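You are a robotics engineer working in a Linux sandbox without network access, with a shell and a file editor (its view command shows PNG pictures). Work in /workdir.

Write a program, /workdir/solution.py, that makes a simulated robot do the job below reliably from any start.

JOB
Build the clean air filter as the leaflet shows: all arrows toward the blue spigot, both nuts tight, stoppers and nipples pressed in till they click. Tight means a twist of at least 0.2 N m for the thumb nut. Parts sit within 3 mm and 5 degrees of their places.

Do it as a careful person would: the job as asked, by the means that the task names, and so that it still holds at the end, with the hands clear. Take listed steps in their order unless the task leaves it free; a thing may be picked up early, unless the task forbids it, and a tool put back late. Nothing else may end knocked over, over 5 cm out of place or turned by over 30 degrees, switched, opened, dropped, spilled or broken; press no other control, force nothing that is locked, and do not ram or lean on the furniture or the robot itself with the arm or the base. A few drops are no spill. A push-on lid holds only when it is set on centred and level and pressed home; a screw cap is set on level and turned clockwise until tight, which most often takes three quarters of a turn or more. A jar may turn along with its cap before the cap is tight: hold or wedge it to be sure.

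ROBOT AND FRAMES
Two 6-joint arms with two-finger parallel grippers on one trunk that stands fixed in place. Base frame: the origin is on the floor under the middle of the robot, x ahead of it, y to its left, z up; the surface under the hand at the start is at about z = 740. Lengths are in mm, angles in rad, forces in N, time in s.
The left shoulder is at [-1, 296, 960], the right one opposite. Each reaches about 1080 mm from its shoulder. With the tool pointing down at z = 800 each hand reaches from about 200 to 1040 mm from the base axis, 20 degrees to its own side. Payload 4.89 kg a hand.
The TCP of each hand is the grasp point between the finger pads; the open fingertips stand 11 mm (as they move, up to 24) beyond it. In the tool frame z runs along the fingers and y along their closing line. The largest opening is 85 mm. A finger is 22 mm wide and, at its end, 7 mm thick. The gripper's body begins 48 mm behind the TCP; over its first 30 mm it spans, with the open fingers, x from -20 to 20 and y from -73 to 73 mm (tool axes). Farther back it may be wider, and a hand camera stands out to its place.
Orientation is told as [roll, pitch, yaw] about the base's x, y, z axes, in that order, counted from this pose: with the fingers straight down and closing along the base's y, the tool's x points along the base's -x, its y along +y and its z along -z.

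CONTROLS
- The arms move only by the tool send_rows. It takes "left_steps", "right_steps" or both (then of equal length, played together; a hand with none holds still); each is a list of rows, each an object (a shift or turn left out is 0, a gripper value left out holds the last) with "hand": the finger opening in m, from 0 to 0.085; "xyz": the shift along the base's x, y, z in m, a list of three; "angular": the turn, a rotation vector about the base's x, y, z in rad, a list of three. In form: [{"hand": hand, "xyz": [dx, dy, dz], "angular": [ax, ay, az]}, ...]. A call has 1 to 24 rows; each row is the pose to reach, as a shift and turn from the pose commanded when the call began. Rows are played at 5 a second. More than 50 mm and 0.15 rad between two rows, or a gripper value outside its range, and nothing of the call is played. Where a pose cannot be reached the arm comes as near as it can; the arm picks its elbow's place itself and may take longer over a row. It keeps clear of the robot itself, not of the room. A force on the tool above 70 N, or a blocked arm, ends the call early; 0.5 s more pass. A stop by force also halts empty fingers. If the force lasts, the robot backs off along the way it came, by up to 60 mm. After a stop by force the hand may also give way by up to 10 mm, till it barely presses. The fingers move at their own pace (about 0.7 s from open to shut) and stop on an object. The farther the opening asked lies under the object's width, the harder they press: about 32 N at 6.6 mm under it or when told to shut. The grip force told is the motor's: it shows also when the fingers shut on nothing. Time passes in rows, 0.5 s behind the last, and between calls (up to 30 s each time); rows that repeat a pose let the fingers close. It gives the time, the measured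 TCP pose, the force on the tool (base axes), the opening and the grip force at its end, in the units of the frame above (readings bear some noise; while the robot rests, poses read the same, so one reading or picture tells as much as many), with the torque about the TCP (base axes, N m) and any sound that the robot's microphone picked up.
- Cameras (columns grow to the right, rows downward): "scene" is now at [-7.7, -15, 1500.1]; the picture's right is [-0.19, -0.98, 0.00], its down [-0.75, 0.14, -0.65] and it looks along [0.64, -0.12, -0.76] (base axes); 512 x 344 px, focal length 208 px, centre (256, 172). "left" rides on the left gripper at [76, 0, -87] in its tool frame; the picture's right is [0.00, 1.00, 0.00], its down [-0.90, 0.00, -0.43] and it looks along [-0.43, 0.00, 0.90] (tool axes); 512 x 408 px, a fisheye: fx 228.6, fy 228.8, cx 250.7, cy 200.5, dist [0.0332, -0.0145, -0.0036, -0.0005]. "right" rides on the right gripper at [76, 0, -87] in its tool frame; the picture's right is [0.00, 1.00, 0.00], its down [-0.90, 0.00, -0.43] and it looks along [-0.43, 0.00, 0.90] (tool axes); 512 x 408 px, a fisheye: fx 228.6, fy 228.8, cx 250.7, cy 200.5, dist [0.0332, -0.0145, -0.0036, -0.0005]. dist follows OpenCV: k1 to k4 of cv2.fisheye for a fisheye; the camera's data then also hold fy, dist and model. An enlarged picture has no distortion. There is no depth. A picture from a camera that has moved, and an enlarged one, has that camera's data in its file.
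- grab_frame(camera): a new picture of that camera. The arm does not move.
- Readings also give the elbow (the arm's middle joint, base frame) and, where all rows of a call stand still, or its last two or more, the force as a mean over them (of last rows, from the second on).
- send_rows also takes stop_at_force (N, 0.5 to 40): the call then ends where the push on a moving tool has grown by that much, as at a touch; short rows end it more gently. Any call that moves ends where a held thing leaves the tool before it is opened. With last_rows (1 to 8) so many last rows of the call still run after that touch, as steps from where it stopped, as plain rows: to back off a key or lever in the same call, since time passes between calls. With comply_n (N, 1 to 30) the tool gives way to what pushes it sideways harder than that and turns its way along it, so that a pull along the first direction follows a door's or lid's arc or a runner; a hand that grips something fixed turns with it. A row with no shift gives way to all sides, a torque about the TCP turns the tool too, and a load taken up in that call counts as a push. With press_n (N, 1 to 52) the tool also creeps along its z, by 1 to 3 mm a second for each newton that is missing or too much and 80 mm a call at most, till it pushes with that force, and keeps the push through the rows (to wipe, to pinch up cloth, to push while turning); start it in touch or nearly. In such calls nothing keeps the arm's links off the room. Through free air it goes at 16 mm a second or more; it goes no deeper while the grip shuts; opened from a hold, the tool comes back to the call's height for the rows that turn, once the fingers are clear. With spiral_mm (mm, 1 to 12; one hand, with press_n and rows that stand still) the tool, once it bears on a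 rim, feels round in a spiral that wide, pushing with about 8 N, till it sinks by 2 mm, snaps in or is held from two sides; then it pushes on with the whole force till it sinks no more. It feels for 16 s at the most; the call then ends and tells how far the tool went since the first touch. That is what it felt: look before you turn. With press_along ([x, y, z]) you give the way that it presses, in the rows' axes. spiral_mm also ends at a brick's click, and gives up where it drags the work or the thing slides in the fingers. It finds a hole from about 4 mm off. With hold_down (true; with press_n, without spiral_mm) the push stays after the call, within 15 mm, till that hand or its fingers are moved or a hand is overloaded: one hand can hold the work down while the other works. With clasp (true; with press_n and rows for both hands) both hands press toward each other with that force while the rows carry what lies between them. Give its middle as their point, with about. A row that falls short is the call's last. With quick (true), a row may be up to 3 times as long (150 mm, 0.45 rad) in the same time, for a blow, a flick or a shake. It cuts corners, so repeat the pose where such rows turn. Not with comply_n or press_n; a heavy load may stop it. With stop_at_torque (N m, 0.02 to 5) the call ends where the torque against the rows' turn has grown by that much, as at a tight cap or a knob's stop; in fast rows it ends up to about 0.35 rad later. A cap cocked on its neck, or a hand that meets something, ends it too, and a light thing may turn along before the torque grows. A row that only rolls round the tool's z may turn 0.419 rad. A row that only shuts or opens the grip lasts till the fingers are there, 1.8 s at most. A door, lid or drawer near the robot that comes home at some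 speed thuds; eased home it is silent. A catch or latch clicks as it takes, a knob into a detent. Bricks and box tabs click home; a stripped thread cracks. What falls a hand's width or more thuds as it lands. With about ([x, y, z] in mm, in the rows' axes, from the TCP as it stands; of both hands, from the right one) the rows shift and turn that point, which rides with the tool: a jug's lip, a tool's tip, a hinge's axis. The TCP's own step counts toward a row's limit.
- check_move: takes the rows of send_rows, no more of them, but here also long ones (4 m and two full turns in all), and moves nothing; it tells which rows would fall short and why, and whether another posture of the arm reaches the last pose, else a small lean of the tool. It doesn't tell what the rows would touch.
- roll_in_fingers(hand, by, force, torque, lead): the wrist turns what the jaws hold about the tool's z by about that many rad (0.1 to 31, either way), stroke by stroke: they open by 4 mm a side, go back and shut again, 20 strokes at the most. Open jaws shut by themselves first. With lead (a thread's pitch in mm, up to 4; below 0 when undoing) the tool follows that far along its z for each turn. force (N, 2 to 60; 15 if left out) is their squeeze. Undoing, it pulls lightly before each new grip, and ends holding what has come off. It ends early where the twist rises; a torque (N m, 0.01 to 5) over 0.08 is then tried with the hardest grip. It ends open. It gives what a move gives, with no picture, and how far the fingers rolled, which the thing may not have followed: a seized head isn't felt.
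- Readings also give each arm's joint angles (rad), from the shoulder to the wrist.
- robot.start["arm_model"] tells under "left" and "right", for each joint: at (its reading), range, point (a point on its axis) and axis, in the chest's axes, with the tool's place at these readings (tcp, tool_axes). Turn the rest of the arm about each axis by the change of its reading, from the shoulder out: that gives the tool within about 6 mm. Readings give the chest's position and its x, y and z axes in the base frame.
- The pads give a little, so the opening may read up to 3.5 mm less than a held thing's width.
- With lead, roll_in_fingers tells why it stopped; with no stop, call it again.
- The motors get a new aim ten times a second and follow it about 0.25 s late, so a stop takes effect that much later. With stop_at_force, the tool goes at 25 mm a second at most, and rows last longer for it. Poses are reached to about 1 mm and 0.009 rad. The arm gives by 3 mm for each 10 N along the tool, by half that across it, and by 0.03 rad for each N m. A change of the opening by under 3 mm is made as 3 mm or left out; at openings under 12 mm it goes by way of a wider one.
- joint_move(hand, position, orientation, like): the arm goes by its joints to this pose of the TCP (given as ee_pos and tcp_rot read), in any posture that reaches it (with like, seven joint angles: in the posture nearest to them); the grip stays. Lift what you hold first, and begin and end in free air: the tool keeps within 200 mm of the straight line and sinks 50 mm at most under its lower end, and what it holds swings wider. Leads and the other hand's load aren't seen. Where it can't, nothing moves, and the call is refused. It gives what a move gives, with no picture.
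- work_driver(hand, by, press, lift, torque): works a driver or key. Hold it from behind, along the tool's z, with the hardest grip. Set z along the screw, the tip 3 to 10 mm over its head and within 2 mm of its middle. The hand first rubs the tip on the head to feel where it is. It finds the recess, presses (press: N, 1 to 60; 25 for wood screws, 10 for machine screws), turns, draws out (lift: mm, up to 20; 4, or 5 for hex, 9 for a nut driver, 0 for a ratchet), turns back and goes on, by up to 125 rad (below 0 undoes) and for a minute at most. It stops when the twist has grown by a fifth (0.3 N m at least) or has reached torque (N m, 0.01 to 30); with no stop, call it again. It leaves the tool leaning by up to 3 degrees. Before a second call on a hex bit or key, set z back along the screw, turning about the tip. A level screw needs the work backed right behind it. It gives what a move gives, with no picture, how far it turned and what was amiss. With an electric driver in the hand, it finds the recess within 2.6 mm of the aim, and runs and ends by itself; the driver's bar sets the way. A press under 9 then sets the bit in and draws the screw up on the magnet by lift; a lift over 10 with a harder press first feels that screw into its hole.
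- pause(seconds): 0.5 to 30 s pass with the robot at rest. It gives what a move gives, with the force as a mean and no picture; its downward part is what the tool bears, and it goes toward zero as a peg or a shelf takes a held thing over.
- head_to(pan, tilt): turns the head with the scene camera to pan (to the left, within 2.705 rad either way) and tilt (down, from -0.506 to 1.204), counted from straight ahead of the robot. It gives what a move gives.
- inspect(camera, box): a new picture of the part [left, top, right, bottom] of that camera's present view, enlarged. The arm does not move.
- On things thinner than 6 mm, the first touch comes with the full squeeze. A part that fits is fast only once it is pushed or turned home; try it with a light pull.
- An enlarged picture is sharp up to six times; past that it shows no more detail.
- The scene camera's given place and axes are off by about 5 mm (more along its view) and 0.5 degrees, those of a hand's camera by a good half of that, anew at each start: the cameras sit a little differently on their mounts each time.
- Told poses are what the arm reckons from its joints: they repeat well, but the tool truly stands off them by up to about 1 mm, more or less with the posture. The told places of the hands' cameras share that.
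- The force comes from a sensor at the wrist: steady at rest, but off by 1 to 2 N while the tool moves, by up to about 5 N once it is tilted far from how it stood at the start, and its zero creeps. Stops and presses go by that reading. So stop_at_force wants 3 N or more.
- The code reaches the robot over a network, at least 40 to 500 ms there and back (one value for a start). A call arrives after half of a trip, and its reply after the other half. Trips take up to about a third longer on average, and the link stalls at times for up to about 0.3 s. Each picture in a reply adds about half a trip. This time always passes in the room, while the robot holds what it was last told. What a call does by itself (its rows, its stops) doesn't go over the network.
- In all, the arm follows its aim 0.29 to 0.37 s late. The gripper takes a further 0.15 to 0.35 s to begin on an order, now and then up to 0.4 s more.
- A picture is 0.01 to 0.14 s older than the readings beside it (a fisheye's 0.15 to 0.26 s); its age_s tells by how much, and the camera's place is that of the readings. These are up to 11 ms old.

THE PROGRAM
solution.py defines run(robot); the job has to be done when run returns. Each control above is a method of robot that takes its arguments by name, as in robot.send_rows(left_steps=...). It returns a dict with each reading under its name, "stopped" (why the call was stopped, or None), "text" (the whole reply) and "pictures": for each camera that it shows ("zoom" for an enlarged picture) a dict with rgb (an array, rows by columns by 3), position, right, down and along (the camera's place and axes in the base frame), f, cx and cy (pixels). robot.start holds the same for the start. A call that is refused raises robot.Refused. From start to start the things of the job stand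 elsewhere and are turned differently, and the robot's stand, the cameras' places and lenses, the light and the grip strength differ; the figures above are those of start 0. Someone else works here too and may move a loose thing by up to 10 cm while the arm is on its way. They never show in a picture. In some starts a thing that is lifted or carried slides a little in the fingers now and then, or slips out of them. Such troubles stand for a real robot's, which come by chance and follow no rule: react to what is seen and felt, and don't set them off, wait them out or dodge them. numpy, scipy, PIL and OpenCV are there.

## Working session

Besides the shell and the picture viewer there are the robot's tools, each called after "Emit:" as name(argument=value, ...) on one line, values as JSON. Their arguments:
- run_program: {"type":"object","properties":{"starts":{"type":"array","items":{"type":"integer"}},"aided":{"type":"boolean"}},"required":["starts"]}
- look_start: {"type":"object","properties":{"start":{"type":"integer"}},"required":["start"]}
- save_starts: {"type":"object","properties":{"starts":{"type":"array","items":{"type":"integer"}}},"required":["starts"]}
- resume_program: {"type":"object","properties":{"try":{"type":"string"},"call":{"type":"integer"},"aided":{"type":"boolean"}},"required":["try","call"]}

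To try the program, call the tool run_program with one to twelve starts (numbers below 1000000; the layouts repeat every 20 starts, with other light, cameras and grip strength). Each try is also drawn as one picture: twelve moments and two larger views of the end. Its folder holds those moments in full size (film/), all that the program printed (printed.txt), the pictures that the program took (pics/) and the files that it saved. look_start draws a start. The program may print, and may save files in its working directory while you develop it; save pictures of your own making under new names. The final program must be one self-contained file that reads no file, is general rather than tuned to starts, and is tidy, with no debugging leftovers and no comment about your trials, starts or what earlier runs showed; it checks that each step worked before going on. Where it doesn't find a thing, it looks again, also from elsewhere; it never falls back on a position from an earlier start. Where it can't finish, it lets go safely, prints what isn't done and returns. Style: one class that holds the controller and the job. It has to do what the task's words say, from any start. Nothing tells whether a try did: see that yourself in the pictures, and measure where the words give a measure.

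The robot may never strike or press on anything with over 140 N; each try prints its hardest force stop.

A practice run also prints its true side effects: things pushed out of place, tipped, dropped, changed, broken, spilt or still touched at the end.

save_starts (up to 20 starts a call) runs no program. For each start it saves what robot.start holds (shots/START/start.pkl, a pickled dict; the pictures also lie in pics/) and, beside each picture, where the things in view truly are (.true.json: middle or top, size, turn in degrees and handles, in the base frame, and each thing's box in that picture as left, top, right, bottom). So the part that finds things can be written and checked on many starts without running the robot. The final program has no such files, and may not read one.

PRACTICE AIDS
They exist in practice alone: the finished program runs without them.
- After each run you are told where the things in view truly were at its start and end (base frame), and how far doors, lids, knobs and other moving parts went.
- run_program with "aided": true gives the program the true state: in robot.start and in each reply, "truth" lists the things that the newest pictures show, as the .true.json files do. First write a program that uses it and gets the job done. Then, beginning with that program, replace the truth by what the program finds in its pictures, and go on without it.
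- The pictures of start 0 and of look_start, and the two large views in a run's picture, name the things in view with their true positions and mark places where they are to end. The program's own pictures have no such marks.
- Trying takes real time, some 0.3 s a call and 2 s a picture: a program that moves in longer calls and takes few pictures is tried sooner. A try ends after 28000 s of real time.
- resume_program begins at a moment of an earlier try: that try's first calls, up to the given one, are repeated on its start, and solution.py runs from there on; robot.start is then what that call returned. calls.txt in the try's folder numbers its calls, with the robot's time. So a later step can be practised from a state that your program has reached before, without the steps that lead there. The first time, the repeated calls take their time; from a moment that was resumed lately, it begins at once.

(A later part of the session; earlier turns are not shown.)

```bash
cd /workdir && cat src/40_find.py src/45_grasps.py
```

```text
# ---------------------------------------------------------------- finding things

def find_fixtures(pics):
    """The poses of the table, the leaflet, the housing and the block, or None if one of them is in doubt."""
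    found = {"table": locate(pics, EDGES["table"], (700, -100), 850, TABLE_Z, 5.0, np.arange(-12, 12.5))}
    table = found["table"][0]
    if table is None:
        return None
    for kind, height in (("housing", 68), ("block", 16)):
        found[kind] = locate(pics, EDGES[kind], table[:2, 3] - (100, 0), 380, TABLE_Z + height, 2.5, np.arange(0, 180, 2))
    steps = [(x, y, 0, 0, 0, a) for x, y, a in product(range(-90, 91, 9), range(-135, 136, 9), range(-12, 13, 3))]
    leaflet, _ = best_of(pics[-2:], EDGES["leaflet"], table @ shift(130, 0, 4) @ turn(Y, 29), steps, 2.0)
    found["leaflet"] = fit(pics, EDGES["leaflet"], leaflet, reach=8)
    if min(score for _, score in found.values()) < 0.45:
        return None
    poses = {kind: pose for kind, (pose, _) in found.items()}
    return {**poses, "housing": red_to_blue(pics, "housing", poses["housing"])}


def red_to_blue(pics, kind, pose):
    """The pose of the housing or the cover, turned round if need be so that its red and blue marks fit."""
    def agreement(guess):
        marks = apply(guess, RED_AND_BLUE[kind])
        return sum(colours_at(pic, marks) @ [1, 0, -1] @ ([1, -1] * in_view(pic, marks)) for pic in pics)

    return max((pose, pose @ turn(Z, 180)), key=agreement)


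def fit_mount(pics, edges, poses):
    """Fits the error of a camera's mount together with the poses of the flat marks that its pictures show."""
    error, score = np.eye(4), 0.0
    for reach in (6.0, 2.0):
        boxes = [placed_boxes(poses[0], BOXES["housing"]) if i else [] for i in range(len(poses))]
        seen = [(pic, i, visible_edges(pic, edges[i], pose, boxes[i])) for pic in pics for i, pose in enumerate(poses)]
        seen = [view for view in seen if len(view[2]) > 15]
        if len(seen) < 4:
            return error, poses, 0.0

        def draw(x, seen=seen, error=error, poses=poses):
            mount = nudged(error, x[:6])
            return [draw_edges(Thing(**{**vars(pic), "pose": pic.pose @ mount}), rows, nudged(poses[i], x[6 + 6 * i:12 + 6 * i]))
                    for pic, i, rows in seen]

        x, score = adjust([view[0] for view in seen], draw, [3, 3, 4, 0.4, 0.4, 0.4] + [5, 5, 0.1, 0, 0, 2] * len(poses), reach)
        error, poses = nudged(error, x[:6]), [nudged(pose, x[6 + 6 * i:12 + 6 * i]) for i, pose in enumerate(poses)]
    return error, poses, score


def table_colour(pic, table, boxes):
    """The log colour of the bare table in a picture."""
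    ground = apply(table, [(x, y, 0) for x, y in product(range(-335, 340, 12), range(-485, 490, 12))])
    ground = ground[in_view(pic, ground, boxes)]
    return np.median(np.log(colours_at(pic, ground) + 2), 0) if len(ground) else np.full(3, np.nan)


def silhouette(pic, kind, pose):
    """The log colours of the pixels inside a turned part's outline, and of those just around it."""
    mask = np.zeros(pic.rgb.shape[:2], np.uint8)
    rings = [apply(pose, circle(r, z, 2)[:, :3]) for z, r in PROFILES[kind]]
    for pair in zip(rings, rings[1:]):
        cv2.fillConvexPoly(mask, cv2.convexHull(np.rint(project(pic, np.vstack(pair))).astype(np.int32)), 1)
    scale = pic.focal[0] / distance(pic.pose, pose)
    inside, outside = (cv2.distanceTransform(m, cv2.DIST_L2, 3) / scale for m in (mask, 1 - mask))
    return np.log(pic.rgb[inside > 1.2] + 2), np.log(pic.rgb[(outside > 1.2) & (outside < 4)] + 2)


def facing(pic, pose, points, normal):
    """How squarely the camera looks at points on a part's face: 1 from straight ahead, 0 from the side."""
    return unit(apply(inv(pose), pic.pose[:3, 3]) - np.mean(points, 0)) @ normal


def reads_as(pic, pose, word):
    """How well the label on a cartridge's top matches a word, from -1 to 1."""
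    ink = cv2.putText(np.zeros((60, 200), np.uint8), word, (5, 40), cv2.FONT_HERSHEY_DUPLEX, 1, 255, 4)
    left, top, width, height = cv2.boundingRect(ink)
    rows = round(4 * LETTER_HEIGHTS[word])
    ink = cv2.resize(ink[top:top + height, left:left + width], (100, rows), interpolation=cv2.INTER_AREA)
    ink = np.pad(ink, (((34 - rows) // 2,) * 2, (2, 2))).astype(np.float32)
    xs, ys = np.meshgrid(np.arange(-5, 5, 0.25), np.arange(-3.2, 24.8, 0.25), indexing="ij")
    label = np.log(colours_at(pic, apply(pose, np.stack([xs, ys, 0 * xs + 30], -1))).sum(-1) + 6)
    ink, label = (cv2.GaussianBlur(image, (0, 0), 1.5) - cv2.GaussianBlur(image, (0, 0), 10) for image in (ink, label))
    return cv2.matchTemplate(label, ink, cv2.TM_CCOEFF_NORMED).max()


def look_of(pic, kind, pose):
    """How a part looks, as in STEPS, and how well its colour fills its outline (0 to 1)."""
    if kind == "cartridge":
        face = np.array([(x, y, 30) for x in (-6.3, 6.3) for y in (-24, -21, -9, -5, 0, 5, 10, 15, 20, 25)])
        arrow = [(x, -15.2, 30) for x in (-3, 0, 2)]
        on_top = facing(pic, pose, face, Z) > 0.3
        if not on_top:
            sides = [(apply(turn(X, a), face - (a != 180) * 2.5 * Z), apply(turn(X, a), Z)) for a in (90, 180, 270)]
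            face = max(sides, key=lambda side: facing(pic, pose, *side))[0]
        colour, ink = (np.median(np.log(colours_at(pic, apply(pose, points)) + 2), 0) for points in (face, arrow))
        marks, fill = (np.nan, np.nan), 1.0
        if on_top:
            marks = np.clip(ink[1] - colour[1], -0.25, 0.25), 0.6 * (reads_as(pic, pose, "CARBON") - reads_as(pic, pose, "MESH"))
            fill = float(abs(marks[0]) > 0.2)
    else:
        inside, around = silhouette(pic, kind, pose)
        if min(len(inside), len(around)) < 10:
            return np.zeros(4), 0.0
        colour, other = np.median(inside, 0), np.median(around, 0)
        alike = [(np.abs(c - colour).sum(1) < np.abs(c - other).sum(1)).mean() for c in (inside, around)]
        marks, fill = (0.25 * (colour[1] - other[1]), np.nan), alike[0] - alike[1]
    return np.array([*tint_of(colour - pic.ground), *marks]), fill


def tint_of(colours):
    return colours[..., [0, 2]] - colours[..., [1]]


def unlikeness(look, step):
    """How far a look is from a step's. Glare pales strong colours, so their strength counts less than their hue."""
    seen, meant = (np.r_[tint[:2] / np.hypot(1, np.linalg.norm(tint[:2]) / 1.2), tint[2:]] for tint in (look, step.look))
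    return np.linalg.norm(np.nan_to_num(seen - meant))


def middle_of(part):
    return apply(part.pose, MIDDLES[part.kind])


def recognised(pic, kind, pose, score):
    """The part at the pose, or None if the picture shows no such colours there."""
    look, fill = look_of(pic, kind, pose)
    if fill > 0.55 and min(unlikeness(look, step) for step in STEPS if step.kind == kind) < 0.45:
        return Thing(kind=kind, pose=pose, look=look, score=score)
    return None


def turned_edges(edges, attitude, height):
    """The edges that a part in that attitude shows to a camera that high above it."""
    rows = edges(apply(inv(attitude), height * Z))
    return np.hstack([apply(attitude, rows[:, :3]), rows[:, 3:] @ attitude[:3, :3].T])


def find_parts(pic, middle, radius, boxes):
    """The small parts that rest on the table around the middle in their usual way."""
    parts = []
    for kind, height, yaw_step in (("cartridge", 60, 6), ("nut", 15, 360), ("stopper", 8, 10), ("nipple", 8, 8)):
        rest = RESTS[kind]
        rows = turned_edges(EDGES[kind], rest, 2000)
        plane = plane_edges([pic], middle, radius, TABLE_Z + height, 1.0, boxes)
        for guess, _ in match(plane, rows[rows[:, 2] > height - 4], range(0, 360, yaw_step), 10):
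            pose = shift(z=-height) @ guess @ rest
            for start in [pose, pose @ OVERTURNED[kind]] if kind in PROFILES else [pose]:
                pose, score = fit([pic], EDGES[kind], start, reach=1.5, boxes=boxes)
                if score > 0.54 and in_view(pic, apply(pose, part_points(kind)), boxes).mean() > 0.75:
                    parts.append(recognised(pic, kind, levelled(kind, pose), score))
    return distinct(filter(None, parts))


def has_gone(pic, part, boxes):
    """Whether a picture shows a part's place well, but not the part."""
    shown = in_view(pic, apply(part.pose, part_points(part.kind)), boxes).mean() > 0.9
    return shown and fit([pic], EDGES[part.kind], part.pose, boxes=boxes)[1] < 0.45


def distinct(parts):
    """Of parts that would overlap, only the one that was seen best."""
    kept = []
    for part in sorted(parts, key=lambda p: -p.score - (p.kind in ("cartridge", "cover"))):
        if not overlaps(part, kept):
            kept.append(part)
    return kept


def overlaps(part, others):
    return any(box_distances(middle_of(part)[None], boxes_of([other])).min() < 4 for other in others)


def levelled(kind, pose):
    """The pose without the slight tilt of a measurement; a round part is also spun till its y axis is level."""
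    centred = pose @ shift(*MIDDLES[kind])
    if kind in PROFILES:
        centred = centred @ twist(Z * np.arctan2(-pose[2, 1], -pose[2, 0]))
    steepest = centred[:3, np.abs(centred[2, :3]).argmax()]
    if abs(steepest[2]) > 0.9975:
        centred = swung(centred, steepest * np.sign(steepest[2]), Z)
    return centred @ inv(shift(*MIDDLES[kind]))


def right_way_round(pics, pose, boxes):
    """Of the four poses in which a cartridge fills the same space, the one that its arrow speaks for."""
    arrow = polyline(ARROW, 30, 0.7)

    def evidence(guess):
        views = [(pic, visible_edges(pic, lambda eye: arrow, guess, boxes), facing(pic, guess, arrow[:, :3], Z)) for pic in pics]
        return sum(square * (edge_response(pic, *draw_edges(pic, rows, guess), 2.0) - 0.25).sum()
                   for pic, rows, square in views if square > 0.2 and len(rows))

    return max((pose, *(pose @ turn(axis, 180) for axis in (X, Y, Z))), key=evidence)


# ---------------------------------------------------------------- finding a part that has fallen

OUTLINES = {**EDGES, "cartridge": lambda eye: cuboid_edges(CARTRIDGE_HALF, eye, 2.5)}


def novelty(pic, grid, boxes, step):
    """Weights for the edges on a grid: low where known things show, unless the step's colour shows there."""
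    eye = pic.pose[:3, 3]
    known = hidden(eye + (grid - eye) * (TABLE_Z + 1 - eye[2]) / (grid[..., 2:] - eye[2]), eye, swollen(boxes, 2.5))
    tint = tint_of(cv2.GaussianBlur(np.log(colours_at(pic, grid) + 8), (0, 0), 0.7) - pic.ground)
    own = np.linalg.norm(tint - step.look[:2], axis=-1) + 0.1 < np.linalg.norm(tint - (0.05, -0.05), axis=-1)
    return np.where(known & ~cv2.dilate(own.astype(np.uint8), np.ones((5, 5))).astype(bool), 0.4, 1.0)


def sightings(pic, step, middle, boxes):
    """Rough poses, in any attitude, in which the step's part would fit a picture from above; the best first."""
    if step.kind in PROFILES:
        sides, res, heights = [turn(X, a) for a in range(0, 181, 15)], 1.0, (12, 80)
    else:
        sides = [turn(X, a) @ turn(Z, b) for a in range(0, 91, 15) for b in np.arange(0, 180, 15 / np.sin(np.radians(a + 1)))]
        res, heights = 2.0, (12, 45, 85)
    found, eye = [], pic.pose[:3, 3]
    for height in heights:
        plane = plane_edges([pic], middle, 180, TABLE_Z + height, res)
        plane.field *= novelty(pic, plane.grid, boxes, step)
        for side in sides:
            side = side @ inv(shift(*MIDDLES[step.kind]))
            rows = turned_edges(OUTLINES[step.kind], side, 330)
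            rows[:, :2] *= 330 / (330 - rows[:, 2:3])
            weight = np.sum(rows[:, 3:5] ** 2) ** -0.7 * len(rows)
            found += [(score * weight, swung(guess, Z, eye - guess[:3, 3]) @ side)
                      for guess, score in match(plane, rows, range(0, 360, 12), 4)]
    return [pose for _, pose in sorted(found, key=lambda f: -f[0])[:400]]


def refit(pics, kind, pose, boxes, reach):
    """Like fit, with all six freedoms; a part that is mostly hidden scores less."""
    pose, score = fit(pics, OUTLINES[kind], pose, (4, 4, 4, 6, 6, 6), reach, boxes=boxes)
    seen = np.mean([in_view(pic, apply(pose, part_points(kind)), swollen(boxes, -3)).mean() for pic in pics])
    return pose, score * min(1.0, 0.55 + seen)


def polish(pics, kind, pose, boxes):
    """Refits a pose from starting points all around it, for as long as its score grows."""
    hops = [shift(*size * axis) for size in (3.5, -3.5) for axis in (X, Y, Z)]
    hops += [turn(axis, size) for size in (10, -10) for axis in (X, Y, Z)[:2 if kind in PROFILES else 3]]
    hops.append(OVERTURNED.get(kind, turn(X, 90)))
    best = refit(pics, kind, pose, boxes, 2.0)
    for _ in range(4):
        last, best = best, max(best, *(refit(pics, kind, best[0] @ hop, boxes, 2.0) for hop in hops), key=lambda f: f[1])
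        if best[1] < last[1] + 0.02:
            break
    return best


def find_fallen(pics, step, middle, things):
    """Likely poses of the step's part, in any attitude and on anything. The first picture is from above."""
    kind, boxes = step.kind, boxes_of(things)
    opaque = boxes_of(thing for thing in things if thing.kind != "cover")
    rough = []
    for pose in sightings(pics[0], step, middle, boxes):
        ray = unit(pics[0].pose[:3, 3] - pose[:3, 3])
        span = 40 if kind in PROFILES else 24
        pose, support = best_of(pics, OUTLINES[kind], pose, [(*ray * d, 0, 0, 0) for d in range(-span, span + 1, 3)], 3.0, boxes=opaque)
        if -12 < box_distances(apply(pose, part_points(kind)), boxes).min() < 15:
            rough.append((pose, support))
    fits = [refit(pics, kind, pose, opaque, 4.0) for pose, _ in sorted(rough, key=lambda r: -r[1])[:50]]
    if kind in PROFILES:
        fits = [(pose, score) for pose, score in fits if any(recognised(pic, kind, pose, score) for pic in pics[:2])]
    parts = distinct(Thing(kind=kind, pose=pose, score=score) for pose, score in fits if score > 0.35)
    return list(filter(None, (identify(pics, part, things) for part in parts[:4])))


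def identify(pics, part, things):
    """The part near a rough pose, as several pictures show it; None if there is none that rests on something."""
    kind, opaque = part.kind, boxes_of(thing for thing in things if thing.kind != "cover")
    pose, score = polish(pics, kind, part.pose, opaque)
    pose = levelled(kind, right_way_round(pics, pose, opaque) if kind == "cartridge" else pose)
    points = apply(pose, part_points(kind))
    if score < 0.52 or not -5 < box_distances(points, boxes_of(things)).min() < 6:
        return None
    views = sorted(pics, key=lambda pic: -in_view(pic, points, swollen(opaque, -3)).mean() - 0.3 * facing(pic, pose, [Z], Z))
    return next(filter(None, (recognised(pic, kind, pose, score) for pic in views[:2])), None)
# ---------------------------------------------------------------- grasps

TILTS = (0, 15, -15, 30, -30, 40, -40, 50, -50)


def holds_of(kind, pose, cramped):
    """Lines to close the jaws along, each with the width, a cost, a point to aim at and how far to go beyond it.

    In cramped places a part is also taken askew or off centre, which is good only for moving it out.
    """
    axes, middle = pose[:3, :3].T, apply(pose, MIDDLES[kind])
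    holds = []
    if kind == "cover":
        holds.append((axes[0], 36, 0, apply(pose, 22 * Z), 18))
    elif kind == "cartridge":
        for across, half, cost in zip(axes, CARTRIDGE_HALF, (0, 3, 3)):
            up = unit(Z - across[2] * across)
            rise = (CARTRIDGE_HALF / np.abs(axes @ up + 1e-9)).min()
            holds.append((across, 2 * half, cost, middle + up * max(rise - 10, 0), 9))
    else:
        (bottom, _), *_, (top, _) = PROFILES[kind]
        width, depth = (26, 5.5) if kind == "nut" else (16, 7)
        rims = [(pose @ turn(Z, a))[:3, 1] for a in range(0, 180, 20)]
        holds += [(across, width, 0, middle, depth) for across in rims]
        holds.append((axes[2], top - bottom, 5, apply(pose, (top + bottom) / 2 * Z), depth))
    holds = [hold for hold in holds if abs(hold[0][2]) < 0.6]
    if not cramped or (kind in PROFILES and abs(axes[2, 2]) > 0.8):
        return holds
    offsets, skews = ((-16, 0, 16), (0,)) if kind == "cartridge" else ((-5, 0, 5), range(-39, 40, 13))
    return [(turn(Z, skew)[:3, :3] @ across, width + abs(skew) / 8, cost + abs(skew) / 8 + bool(offset),
             aim + offset * unit(np.cross(Z, across)), depth)
            for (across, width, cost, aim, depth), offset, skew in product(holds, offsets, skews)
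            if width == 16 or abs(skew) < 15]


def grasps_of(kind, pose, cramped=False):
    """Ways to grasp a part that rests at the pose: the tool's pose in the part's frame, and what each costs."""
    if kind == "cover":
        pose = np.eye(4)
    floor = apply(pose, part_points(kind))[:, 2].min() + (10 if kind == "cover" else 1)
    grasps = []
    for (across, width, cost, aim, depth), tilt in product(holds_of(kind, pose, cramped), TILTS):
        up = unit(Z - across[2] * across)
        ahead, aside = turn(across, tilt)[:3, :3] @ -up, turn(across, tilt - np.sign(tilt) * 90)[:3, :3] @ up
        sin, cos = abs(np.sin(np.radians(tilt))), np.cos(np.radians(tilt))
        height = (aim[2] - floor - abs(across[2]) * (width / 2 + 12)) / up[2]
        deepest = min(depth, (height - 2 * sin) / cos)
        for deep in [deepest] + [deep for deep in (0.3, -2.2) if abs(tilt) >= 30 and deep < deepest]:
            tip = aim + deep * ahead + aside * max(0.0, 11 - (height - deep * cos) / max(sin, 1e-3)) * bool(tilt)
            shallow = np.interp(deep, [-2.2, 0.3, 5], [3, 1, 0])
            for flip, (gap, tight) in product((1, -1), ((14, 0), (7, 2))) if deep > -2.5 else ():
                tool = shift(*(tip - fingertip(width) * ahead))
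                tool[:3, :3] = np.stack([np.cross(flip * across, ahead), flip * across, ahead], 1)
                grasps.append(Thing(pose=inv(pose) @ tool, width=width, opening=width + gap,
                                    cost=cost + abs(tilt) / 15 + shallow + tight))
    return grasps


def spins(kind, pose):
    """The poses that are as good as this one for an upright part."""
    return [pose @ turn(Z, a) for a in range(0, 360, 20)] if kind in PROFILES else [pose]


def hover_over(pose, opening):
    """The tool pose above a grasp from which the camera checks it."""
    return raised(shift(z=30) @ pose, TABLE_Z + 78, opening)


def lookout(kind, seat, grip, opening):
    """The tool pose above a seat from which the camera sees it past the held part, and not too flatly."""
    tool, level = seat @ inv(grip), CRUISE_Z - 20 * (kind == "cartridge")
    tool = raised(shift(*-25 * tool[:2, 2]) @ tool, level, opening, apply(grip, part_points(kind)))
    return shift(z=max(0.0, seat[2, 3] + 100 - (tool @ CAMERA)[2, 3])) @ tool


def lean_cost(tool):
    lean = np.degrees(np.arccos(np.clip(-tool[2, 2], -1, 1)))
    return lean / 30 + (lean / 42) ** 4 if lean < 65 else np.inf


def visit_cost(hand, pose, opening, boxes):
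    """How tight it is for the hand to come straight down to the pose; infinite if it cannot."""
    if clearances(hand, pose[None], opening, boxes)[0] < 0.5:
        return np.inf
    top = raised(shift(z=70) @ pose, CRUISE_Z, opening)
    column = np.array([*(shift(z=z) @ pose for z in (6, 18, 35, 60)), top])
    gap = clearances(hand, column, opening, boxes).min()
    roll = abs(posture(hand, pose[None])[1][0])
    return np.inf if gap < 1.5 else max(0.0, 7 - gap) + 0.3 * roll


def release_cost(hand, kind, tool, width, boxes, seated):
    """Like visit_cost, for letting go of a part; a nut on its stud also needs the upright hand to turn."""
    if not seated:
        return visit_cost(hand, shift(z=0.7) @ tool, min(width + 14, 85), boxes)
    if kind == "nut":
        circling = np.array([tool @ turn(Z, a) for a in range(0, 360, 40)])
        gaps = clearances(hand, circling, width + 12, boxes)
        if tool[2, 2] > -0.9997 or gaps[gaps > -99].min(initial=99) < 0.5:
            return np.inf
    poor_view = kind in PLUGS and tool[2, 0] < -0.3
    return visit_cost(hand, tool, width + 7, boxes) + 2 * poor_view


def possible_picks(kind, pose, scene, cramped=False):
    """The hands and grasps that might take a part from the pose; how tight they are is worked out when needed."""
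    return [Thing(hand=hand, grasp=grasp, tool=pose @ grasp.pose, tightness=None,
                  cost=grasp.cost + lean_cost(pose @ grasp.pose) + 1.5 * (hand != scene.active))
            for grasp, hand in product(grasps_of(kind, pose, cramped), SIDE)]


def best_transfer(kind, picks, targets, scene, seated):
    """The best of the picks for bringing a part to one of the target poses, or None."""
    best = Thing(cost=np.inf)
    bounds = [pick.cost + lean_cost(targets[0] @ pick.grasp.pose) for pick in picks]
    for i, target in product(np.argsort(bounds), targets):
        pick, hand, grasp = picks[i], picks[i].hand, picks[i].grasp
        if bounds[i] >= best.cost - 0.5:
            break
        if pick.tightness is None:
            pick.tightness = visit_cost(hand, pick.tool, grasp.opening, scene.boxes)
        if bounds[i] + pick.tightness < best.cost - 0.5:
            tool, grip = shift(z=4 * (seated and kind in PLUGS)) @ target @ grasp.pose, inv(grasp.pose)
            cost = bounds[i] + pick.tightness + release_cost(hand, kind, tool, grasp.width, scene.boxes, seated)
            if cost < best.cost:
                end = lookout(kind, target, grip, grasp.width) if seated else tool
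                if crossing(hand, pick.tool, end, grasp.width, scene.room, apply(grip, part_points(kind))) is not None:
                    best = Thing(hand=hand, grasp=grasp, target=target, seated=seated, cost=cost)
    return best if best.cost < np.inf else None


def free_spots(table, boxes, near):
    """Places on the table with much room around them, the best first."""
    spots = apply(table, [(x, y, 0) for x, y in product(range(-290, 60, 20), range(-360, 380, 20))])
    standing = [box for box in boxes if inv(box[0])[2, 3] > TABLE_Z]
    gap = box_distances(spots + 10 * Z, standing).min(0)
    merit = np.minimum(gap, 110) - 0.03 * np.linalg.norm(spots - near, axis=1)
    merit -= 0.05 * np.linalg.norm(spots[:, :2] - (540, -50), axis=1)
    chosen = []
    for i in np.argsort(-merit):
        if gap[i] > 42 and all(np.linalg.norm(spots[i] - spot) > 70 for spot in chosen):
            chosen.append(spots[i])
    return chosen[:6]


def best_relay(kind, picks, rests, scene, suits):
    """A transfer to a free place on the table, into one of the rests and a pose that suits; None if there is none."""
    for spot, rest in product(scene.spots, rests):
        targets = [shift(*spot) @ turn(Z, yaw) @ rest for yaw in range(0, 360, 45)]
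        while targets and (plan := best_transfer(kind, picks, targets, scene, False)):
            if suits(plan.target):
                return plan
            targets = [target for target in targets if target is not plan.target]
    return None


def plan_for(kind, pose, seat, scene):
    """The next transfer that takes a part toward its seat: straight there, or first to a rest on the table."""
    def to_seat(start):
        return best_transfer(kind, possible_picks(kind, start, scene), spins(kind, seat), scene, True)

    def easy_to_seat(start):
        onward = to_seat(start)
        return onward and onward.cost < 12

    def to_rest(start):
        return best_relay(kind, possible_picks(kind, start, scene), [RESTS[kind]], scene, lambda laid: True)

    direct = to_seat(pose) if kind != "cartridge" or pose[2, 2] > 0.9 else None
    if kind == "cover" or (direct and direct.cost < 14):
        return direct
    for cramped in (False, True):
        picks = possible_picks(kind, pose, scene, cramped)
        plan = (best_relay(kind, picks, [RESTS[kind]], scene, easy_to_seat) or direct
                or best_relay(kind, picks, [RESTS[kind]], scene, to_seat)
                or best_relay(kind, picks, HALFWAY_RESTS[kind], scene, to_rest))
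        if plan:
            return plan
    return None
```

```bash
cd /workdir && cat src/50_control.py dbg.py dev.py main.py
```

```text
class FilterBuilder:
    """Drives the robot and builds the filter. A step that goes wrong raises RuntimeError."""

    def __init__(self, robot):
        self.robot = robot
        self.state = robot.start
        self.mount = {hand: np.eye(4) for hand in SIDE}
        self.ground = {hand: np.zeros(3) for hand in SIDE}
        self.active = "left"
        self.fixtures = {}
        self.loose = []
        self.fitted = []
        self.held = None
        self.lost_at = None

    # ------------------------------------------------------------ what is where

    def things(self, without=None):
        return [thing for thing in (*self.fixtures.values(), *self.loose, *self.fitted) if thing is not without]

    def obstacles(self, without=None):
        return boxes_of(self.things(without))

    def room(self):
        """What a travelling arm keeps clear of: the walls, the leaflet and a layer over everything on the table."""
        table, leaflet = self.fixtures["table"], self.fixtures["leaflet"]
        return boxes_of([table, leaflet]) + placed_boxes(table.pose, [(-350, 350, -500, 500, 0, CRUISE_Z - TABLE_Z - 14)])

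    def scene_for(self, part):
        """What the planning of a transfer needs to know."""
        boxes = self.obstacles(part)
        spots = free_spots(self.fixtures["table"].pose, boxes, part.pose[:3, 3])
        return Thing(boxes=boxes, room=self.room(), spots=spots, active=self.active)

    def seat_of(self, step):
        return self.fixtures["housing"].pose @ step.seat

    def filter_top(self):
        """The cover once it is on, and else the housing."""
        return next((part for part in self.fitted if part.kind == "cover"), self.fixtures["housing"])

    def move_filter(self, pose_of_top):
        change = pose_of_top @ inv(self.filter_top().pose)
        for thing in (self.fixtures["housing"], *self.fitted):
            thing.pose = change @ thing.pose

    def wanted(self):
        return STEPS[len(self.fitted):]

    def named_parts(self):
        """Pairs the steps still to do with the parts that look most like theirs, or with None."""
        steps, parts = self.wanted(), self.loose + [self.held.part] if self.held else self.loose
        costs = np.array([[unlikeness(part.look, step) - 0.2 * part.score if part.kind == step.kind else 9.0
                           for part in parts] + [0.35] * len(steps) for step in steps])
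        return [(steps[i], parts[j] if j < len(parts) else None) for i, j in zip(*linear_sum_assignment(costs))]

    def parts_for(self, step):
        return [part for named, part in self.named_parts() if named.name == step.name and part]

    def missing(self):
        return list({step.name: step for step, part in self.named_parts() if part is None}.values())

    def forget(self, part):
        self.loose = [other for other in self.loose if other is not part]

    def lose(self, part, why):
        """Notes that a part is not where it was thought to be, and ends the attempt."""
        self.forget(part)
        self.lost_at = middle_of(part)
        raise RuntimeError(why)

    # ------------------------------------------------------------ moving

    def call(self, control, **arguments):
        """Uses one of the robot's controls and keeps its readings. Returns why it stopped, or None."""
        self.state = getattr(self.robot, control)(**arguments)
        return self.state["stopped"]

    def tool(self, hand):
        pose = shift(*self.state[f"{hand}_ee_pos"])
        pose[:3, :3] = Rotation.from_euler("xyz", self.state[f"{hand}_tcp_rot"]).as_matrix()
        return pose @ TOOL_DOWN

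    def opening(self, hand):
        return self.state[f"{hand}_width"]

    def load(self, hand):
        """Points on the part that the hand holds, in the tool's frame."""
        return apply(self.held.grip, part_points(self.held.part.kind)) if self.held and self.held.hand == hand else None

    def play(self, hand, poses, opening=None, **options):
        """Sends the poses as rows. Returns why the robot stopped, or None."""
        grip = {} if opening is None else {"hand": opening / 1000}
        base = self.tool(hand)
        for first in range(0, len(poses), 24):
            batch = poses[first:first + 24]
            rows = [{"xyz": ((pose - base)[:3, 3] / 1000).tolist(), "angular": rotvec_between(base, pose).tolist(), **grip}
                    for pose in batch]
            if self.call("send_rows", **{f"{hand}_steps": rows}, **options):
                break
            base = batch[-1]
        return self.state["stopped"]

    def glide(self, hand, goal, step=45.0, **options):
        return self.play(hand, [*sweep(hand, self.tool(hand), goal, step), goal], **options)

    def settle(self, hand, goal, opening=None):
        """Goes straight to a pose nearby and corrects what the arm leaves over."""
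        for _ in range(3):
            if stopped := self.glide(hand, goal, opening=opening):
                raise RuntimeError(stopped)
            if distance(self.tool(hand), goal) < 0.6:
                return

    def align_over(self, hand, goal, opening=None):
        self.settle(hand, shift(z=self.tool(hand)[2, 3] - goal[2, 3]) @ goal, opening)

    def lower(self, hand, goal, force, beyond):
        """Goes straight down to a little beyond the goal, or until a touch. Returns the height left."""
        height = distance(self.tool(hand), goal)
        heights = [*np.linspace(height, 4, int(height / 20) + 2)[1:-1], *np.arange(min(height, 4), -beyond, -2), -beyond]
        stopped = self.play(hand, [shift(z=z) @ goal for z in heights], stop_at_force=force)
        if stopped and "as was asked" not in stopped:
            raise RuntimeError(stopped)
        return self.tool(hand)[2, 3] - goal[2, 3]

    def rise(self, hand, height):
        self.glide(hand, shift(z=height) @ self.tool(hand), 25)

    def grip(self, hand, opening):
        self.call("send_rows", **{f"{hand}_steps": [{"hand": min(opening, 85) / 1000}]})
        return self.opening(hand)

    def move(self, hand, goal, opening=None):
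        """Goes straight up, across the table and straight down to the goal."""
        for _ in range(3):
            start, load, widest = self.tool(hand), self.load(hand), max(opening or 0, self.opening(hand))
            across = crossing(hand, start, goal, widest, self.room(), load)
            if across is None:
                raise RuntimeError(f"the {hand} arm has no clear way")
            if load is not None and not self.missing():
                across = lowered(hand, across, widest, self.obstacles(), load, (start, goal))
            stops = [start, across[0], *across, across[-1], goal, goal]
            if stopped := self.play(hand, [row for a, b in zip(stops, stops[1:]) for row in sweep(hand, a, b)], opening):
                raise RuntimeError(stopped)
            if distance(self.tool(hand), goal) < 3 and degrees_between(self.tool(hand), goal) < 2:
                return
        raise RuntimeError(f"the {hand} arm falls short")

    def travel(self, hand, goal, opening=None):
        """Moves one hand to the goal, with the other one out of its way."""
        if distance(self.tool(OTHER[hand]), PARK[OTHER[hand]]) > 20:
            self.move(OTHER[hand], PARK[OTHER[hand]])
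        self.active = hand
        self.move(hand, goal, opening)

    # ------------------------------------------------------------ looking

    def snap(self, hand, point=None, radius=None):
        """A picture from the hand's camera: all that it sees, or enlarged around a point."""
        tool = self.tool(hand)
        if point is None:
            shot = self.robot.grab_frame(camera=hand)["pictures"][hand]
        else:
            lens = picture_of(self.robot.start["pictures"][hand])
            lens.pose = tool @ CAMERA @ self.mount[hand]
            half = np.clip(lens.focal[0] * np.arctan(radius / np.linalg.norm(lens.pose[:3, 3] - point)), 30, 200)
            middle = np.clip(project(lens, point), half, np.array(lens.rgb.shape[1::-1]) - half)
            box = [round(value) for value in (*(middle - half), *(middle + half))]
            shot = self.robot.inspect(camera=hand, box=box)["pictures"]["zoom"]
        pic = picture_of(shot, self.mount[hand], tool, self.opening(hand))
        pic.ground = self.ground[hand]
        return pic

    def snap_part(self, hand, kind, pose, radius=45):
        return self.snap(hand) if kind == "cover" else self.snap(hand, apply(pose, MIDDLES[kind]), radius)

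    def go_view(self, point, range_, hands=tuple(SIDE), yaws=range(-135, 181, 45), leans=(0, 15, 30)):
        """Brings a camera to where it looks at the point from that far. Returns its hand, or None."""
        boxes, options = self.obstacles() + self.room(), []
        leaflet = boxes_of([self.fixtures["leaflet"]])
        for hand in hands:
            views = list(product(yaws, leans))
            poses = np.array([raised(shift(*point) @ turn(Z, yaw) @ turn(Y, -lean) @ shift(76 - 0.09 * range_, 0, range_ - 87)
                                     @ TOOL_DOWN, CRUISE_Z + 5, 85) for yaw, lean in views])
            rolls = posture(hand, np.array([self.tool(hand), *poses]))[1]
            for pose, (_, lean), roll, gap in zip(poses, views, rolls[1:], clearances(hand, poses, 85, boxes)):
                if gap > 15 and not hidden(np.asarray(point, float), (pose @ CAMERA)[:3, 3], leaflet):
                    cost = abs(lean - leans[0]) + 4 * abs(roll - rolls[0]) + 10 * (hand != self.active)
                    options.append((cost, hand, pose))
        for _, hand, pose in sorted(options, key=lambda option: option[0]):
            if crossing(hand, self.tool(hand), pose, 85, self.room()) is not None:
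                self.travel(hand, pose, 85)
                return hand
        return None

    def views_around(self, point, range_, radius):
        """Enlarged pictures of a point: one from above, and then slanting ones from three sides."""
        sides = [(range(-135, 181, 45), (0, 15, 30))] + [((yaw, yaw - 30, yaw + 30), (30, 15)) for yaw in (-120, 0, 120)]
        return [self.snap(hand, point, radius) for yaws, leans in sides
                if (hand := self.go_view(point, range_, yaws=yaws, leans=leans))]

    def find_room(self):
        """Finds the table, the leaflet, the housing and the block from high above. Tells whether it did."""
        pics = [self.snap(hand) for hand in SIDE]
        for ahead, pitch in ((440, 15), (540, 10), (400, 25)):
            for hand, y in (("left", 200), ("right", -290)):
                self.glide(hand, shift(ahead, y, 1200) @ turn(Y, -pitch) @ TOOL_DOWN, opening=85)
            pics += [self.snap(hand) for hand in SIDE]
            if found := find_fixtures(pics):
                self.fixtures = {kind: Thing(kind=kind, pose=pose) for kind, pose in found.items()}
                return True
        return False

    def calibrate(self, hand):
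        """Measures how the hand's camera sits and sees, from views of the housing and the block. Tells whether it could."""
        marks = [self.fixtures["housing"], self.fixtures["block"]]
        point = (marks[0].pose[:3, 3] + marks[1].pose[:3, 3]) / 2 + 50 * SIDE[hand] * Y
        views = [((-135, -90), 15, 250), ((0,), 30, 270), ((0,), 0, 190), ((90,), 15, 230), ((135, 160), 0, 270)]
        pics = [self.snap(hand) for yaws, lean, range_ in views
                if self.go_view(point, range_, [hand], np.multiply(yaws, SIDE[hand]), [lean])]
        error, poses, score = fit_mount(pics, [EDGES[mark.kind] for mark in marks], [mark.pose for mark in marks])
        self.note("calibrate", hand, score, error, np.eye(4))
        if score > 0.55:
            self.mount[hand] = self.mount[hand] @ error
            marks[0].pose, marks[1].pose = poses
            standing = boxes_of([*marks, self.fixtures["leaflet"]])
            self.ground[hand] = np.nanmedian([table_colour(pic, self.fixtures["table"].pose, standing) for pic in pics], 0)
        return score > 0.55

    def get_bearings(self):
        for _ in range(3):
            if self.find_room() and all(self.calibrate(hand) for hand in SIDE):
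                return
            if self.fixtures:
                self.travel("left", PARK["left"])
        raise RuntimeError("the table, the leaflet or the housing was not found")



import pickle as _pk, time as _time, traceback as _tb
np.set_printoptions(precision=2,suppress=True,linewidth=170)
def heading(v): return np.degrees(np.arctan2(v[1],v[0]))
def desc(T): return 'None' if T is None else f'({T[0,3]:.1f},{T[1,3]:.1f},{T[2,3]:.1f}) yaw {heading(T[:3,0]):.1f} up {np.round(T[:3,2],3)}'
_STD=('time_s','left_','right_','chest','head pan','truth')
class _Rob:
    def __init__(s,r,log): s._r=r; s._log=log; s.start=r.start; s.Refused=r.Refused; s.n=0; s.truth=None
    def __getattr__(s,k):
        f=getattr(s._r,k)
        def g(**a):
            r=f(**a); s.n+=1
            if r.get('pictures') and 'truth' in r: s.truth=r['truth']
            return r
        return g
class Dbg(FilterBuilder):
    n=0
    def __init__(s,robot):
        s.log=open('log.txt','w',buffering=1); super().__init__(_Rob(robot,None))
    def p(s,*a): print(*a,file=s.log)
    def call(s,control,**a):
        r=super().call(control,**a)
        ex=[l[:300] for l in s.state['text'].split('\n') if l and not l.startswith(_STD) and 'joints allow' not in l and 'hardest' not in l and 'as was asked' not in l]
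        if ex: s.p(f'   #{s.robot.n} t{s.state["time_s"]} {control}',ex)
        return r
    def snap(s,hand,point=None,radius=None):
        p=super().snap(hand,point,radius); s.n+=1
        d=dict(vars(p),rgb=p.rgb.astype('u1'),fields={},hand=hand,point=point,radius=radius,tool=s.tool(hand),t=s.state['time_s'],
               fixtures={k:v.pose for k,v in s.fixtures.items()},held=s.held and (s.held.part.kind,s.held.grip),opening=s.opening(hand),
               loose=[dict(vars(t)) for t in s.loose],fitted=[dict(vars(t)) for t in s.fitted],truth=s.robot.truth,call=s.robot.n,mount=dict(s.mount))
        _pk.dump(d,open(f'p{s.n:03d}.pkl','wb')); p.n=s.n
        return p
    def get_bearings(s):
        super().get_bearings()
        for k,v in s.fixtures.items(): s.p(k,desc(v.pose))
    def note(s,what,kind,val,T,T0):
        if T is None: T=T0=np.eye(4)
        d=(T-T0)[:3,3]; r=np.degrees(rotvec_between(T0,T))
        s.p(f'  [{s.n}] #{s.robot.n} t{s.state["time_s"]:.0f} {what} {kind} {val:.2f} d {d} r {r}', f"F {s.state[s.active+'_wrist_force']} z {T[2,3]:.1f}" if what in('insert','press','roll') else desc(T) if what in('examine','fallen','relocate') else '')
    def plan(s,part,step):
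        t=_time.process_time(); p=super().plan(part,step); g=part.pose@p.grasp.pose; h=p.target@p.grasp.pose
        s.p(f'PLAN {step.name} at {part.pose[:3,3]} up {part.pose[:3,2]} {p.hand} w{p.grasp.width} o{p.grasp.opening} tilt {np.degrees(np.arccos(min(1,-g[2,2]))):.0f}>{np.degrees(np.arccos(min(1,-h[2,2]))):.0f} cam {"high" if h[2,0]>0.01 else "low"} cost {p.cost:.1f}', 'direct' if p.seated else f'relay {p.target[:3,3]}', f'{_time.process_time()-t:.1f}s #{s.robot.n}')
        return p
    def survey(s,step):
        s.p(f'SURVEY BEGIN [{s.n}] lost_at',s.lost_at,[m.name for m in s.missing()])
        super().survey(step); nm={id(p):st.name for st,p in s.named_parts()}
        s.p('SURVEY t',s.state['time_s'],f'[{s.n}]','; '.join(f"{nm.get(id(p),'?'+p.kind)[:7]} {p.pose[0,3]:.0f},{p.pose[1,3]:.0f} {p.score:.2f}" for p in s.loose),'MISSING',[m.name for m in s.missing()])
    def look_for_fallen(s,point):
        s.p(f'LOOKFALLEN [{s.n+1}] {point}',[m.name for m in s.missing()]); super().look_for_fallen(point)
    def note_trouble(s,step,trouble):
        s.snap(s.active)
        s.p(f'TROUBLE [{s.n}] #{s.robot.n} t{s.state["time_s"]} {step.name}: {trouble}; tool {desc(s.tool(s.active))} w {s.opening(s.active)}')
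    drop={}
    def play(s,hand,poses,opening=None,**o):
        k=s.held and s.held.hand==hand and s.held.part.kind
        if k and not o and len(poses)>8 and not getattr(s.held,'rolled',0):
            s.held.rolled=1; p,n=s.drop.get(k,(0,0))
            if n and s.rng.random()<p:
                s.drop[k]=(p,n-1); i=int(s.rng.integers(0,min(len(poses)-5,19))); base=s.tool(hand); w=s.opening(hand)
                rows=[{"xyz":((q-base)[:3,3]/1000).tolist(),"angular":rotvec_between(base,q).tolist(),"hand":0 if j<i else min(w+14,85)/1000} for j,q in enumerate(poses[:i+4])]
                s.call('send_rows',**{hand+'_steps':rows}); s.grip(hand,0); s.p(f'INJECT {k} row {i}/{len(poses)} tool {desc(s.tool(hand))}')
                return 'the held thing left the tool (injected)'
        return super().play(hand,poses,opening,**o)
import glob,pickle,json,time
import numpy as np, cv2
from PIL import Image
_src=''.join(open(f).read() for f in sorted(glob.glob('/workdir/src/[1-8]*.py'))); open('/workdir/v/all.py','w').write(_src); exec(compile(_src,'/workdir/v/all.py','exec'))
np.set_printoptions(precision=2,suppress=True,linewidth=160)
def mk(p): return picture_of(p)
def LP(f): return mk(pickle.load(open(f,'rb')))
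def LJ(f):
    p={k:(np.array(v) if isinstance(v,list) else v) for k,v in json.load(open(f+'.json')).items()}; p['rgb']=np.array(Image.open(f+'.png').convert('RGB')); return mk(p)
def toolpose(r,h):
    T=shift(*r[h+'_ee_pos']); T[:3,:3]=Rotation.from_euler('xyz',r[h+'_tcp_rot']).as_matrix(); return T@TOOL_DOWN
def startpics(s):
    st=pickle.load(open(f'/workdir/shots/{s}/start.pkl','rb'))
    return [picture_of(st['pictures'][h],tool=toolpose(st,h)) for h in ('left','right')],st
def truth(s):
    T={}
    for cn in ['scene','left','right']:
        for t in json.load(open(f'/workdir/shots/{s%20}/pics/000_{cn}.true.json'))['things']: T[(t['name'],tuple(t['centre']))]=t
    return list(T.values())
def overlay(pic,items,k=2,gamma=.7):
    im=(255*(cv2.resize(pic.rgb.astype('f4'),None,fx=k,fy=k,interpolation=cv2.INTER_CUBIC).clip(0,255)/255)**gamma).astype('u1')
    for it in items:
        e,T=it[:2]; e=EDGES[e] if isinstance(e,str) else e
        if T is None: continue
        rows=visible_edges(pic,e,T)
        if not len(rows): continue
        uv=(draw_edges(pic,rows,T)[0]+.5)*k-.5
        for q in uv: cv2.circle(im,(int(round(q[0])),int(round(q[1]))),0 if k<2 else 1,(0,255,0),-1)
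        if len(it)>2: cv2.putText(im,it[2],(int(uv[:,0].min()),int(uv[:,1].min())-3),0,.45,(255,255,0))
    return im
def sheet(ims,n,out='/workdir/v/a.png'):
    h=max(i.shape[0] for i in ims); w=max(i.shape[1] for i in ims)
    M=np.zeros((h*((len(ims)+n-1)//n),w*n,3),'u1')
    for k,i in enumerate(ims): M[(k//n)*h:(k//n)*h+i.shape[0],(k%n)*w:(k%n)*w+i.shape[1]]=i
    Image.fromarray(M).save(out)
def desc(T): return 'None' if T is None else f'({T[0,3]:.2f},{T[1,3]:.2f},{T[2,3]:.2f}) yaw {heading(T[:3,0]):.2f} up {np.round(T[:3,2],3)}'
def RP(run,n):
    d=pickle.load(open(f'/workdir/runs/{run}/p{n:03d}.pkl','rb')); d['rgb']=d['rgb'].astype('f4'); return Thing(**d)
def RPS(run): return [RP(run,int(f[-7:-4])) for f in sorted(glob.glob(f'/workdir/runs/{run}/p???.pkl'))]
def heading(v): return np.degrees(np.arctan2(v[1],v[0]))
_G={}
def grounds(run):
    if run not in _G:
        g={}
        for n in range(3,16):
            p=RP0(run,n)
            if p.radius is None and p.fixtures: g.setdefault(p.hand,[]).append(table_colour(p,p.fixtures['table'],boxes_of(Thing(kind=k,pose=v) for k,v in p.fixtures.items() if k!='table')))
        _G[run]={h:np.nanmedian(v,0) for h,v in g.items()}
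    return _G[run]
RP0=RP
def RP(run,n):
    p=RP0(run,n)
    if not hasattr(p,'ground'): p.ground=grounds(run)[p.hand]
    return p
def scene(p): return [Thing(kind=k,pose=v) for k,v in p.fixtures.items()]+[Thing(**t) for t in p.loose+p.fitted]
def records(run):
    for l in open(f'/workdir/runs/{run}/log.txt'):
        if l.startswith('DROP'):
            w=l.split('[')[0].split(); a,b=int(w[-2]),int(w[-1]); name=' '.join(w[1:-2])
            yield name,[RP(run,n) for n in range(b,a-1,-1)]
DROP={}
def run(robot):
    b=Dbg(robot); b.drop=dict(DROP); b.rng=np.random.default_rng(int(robot.start['pictures']['left']['rgb'][200:210,250].sum()))
    try: b.build()
    except Exception: b.p(_tb.format_exc()); print(_tb.format_exc()[-400:])
    b.p('END t',b.state['time_s'],'fitted',len(b.fitted),'cpu',_time.process_time())
```

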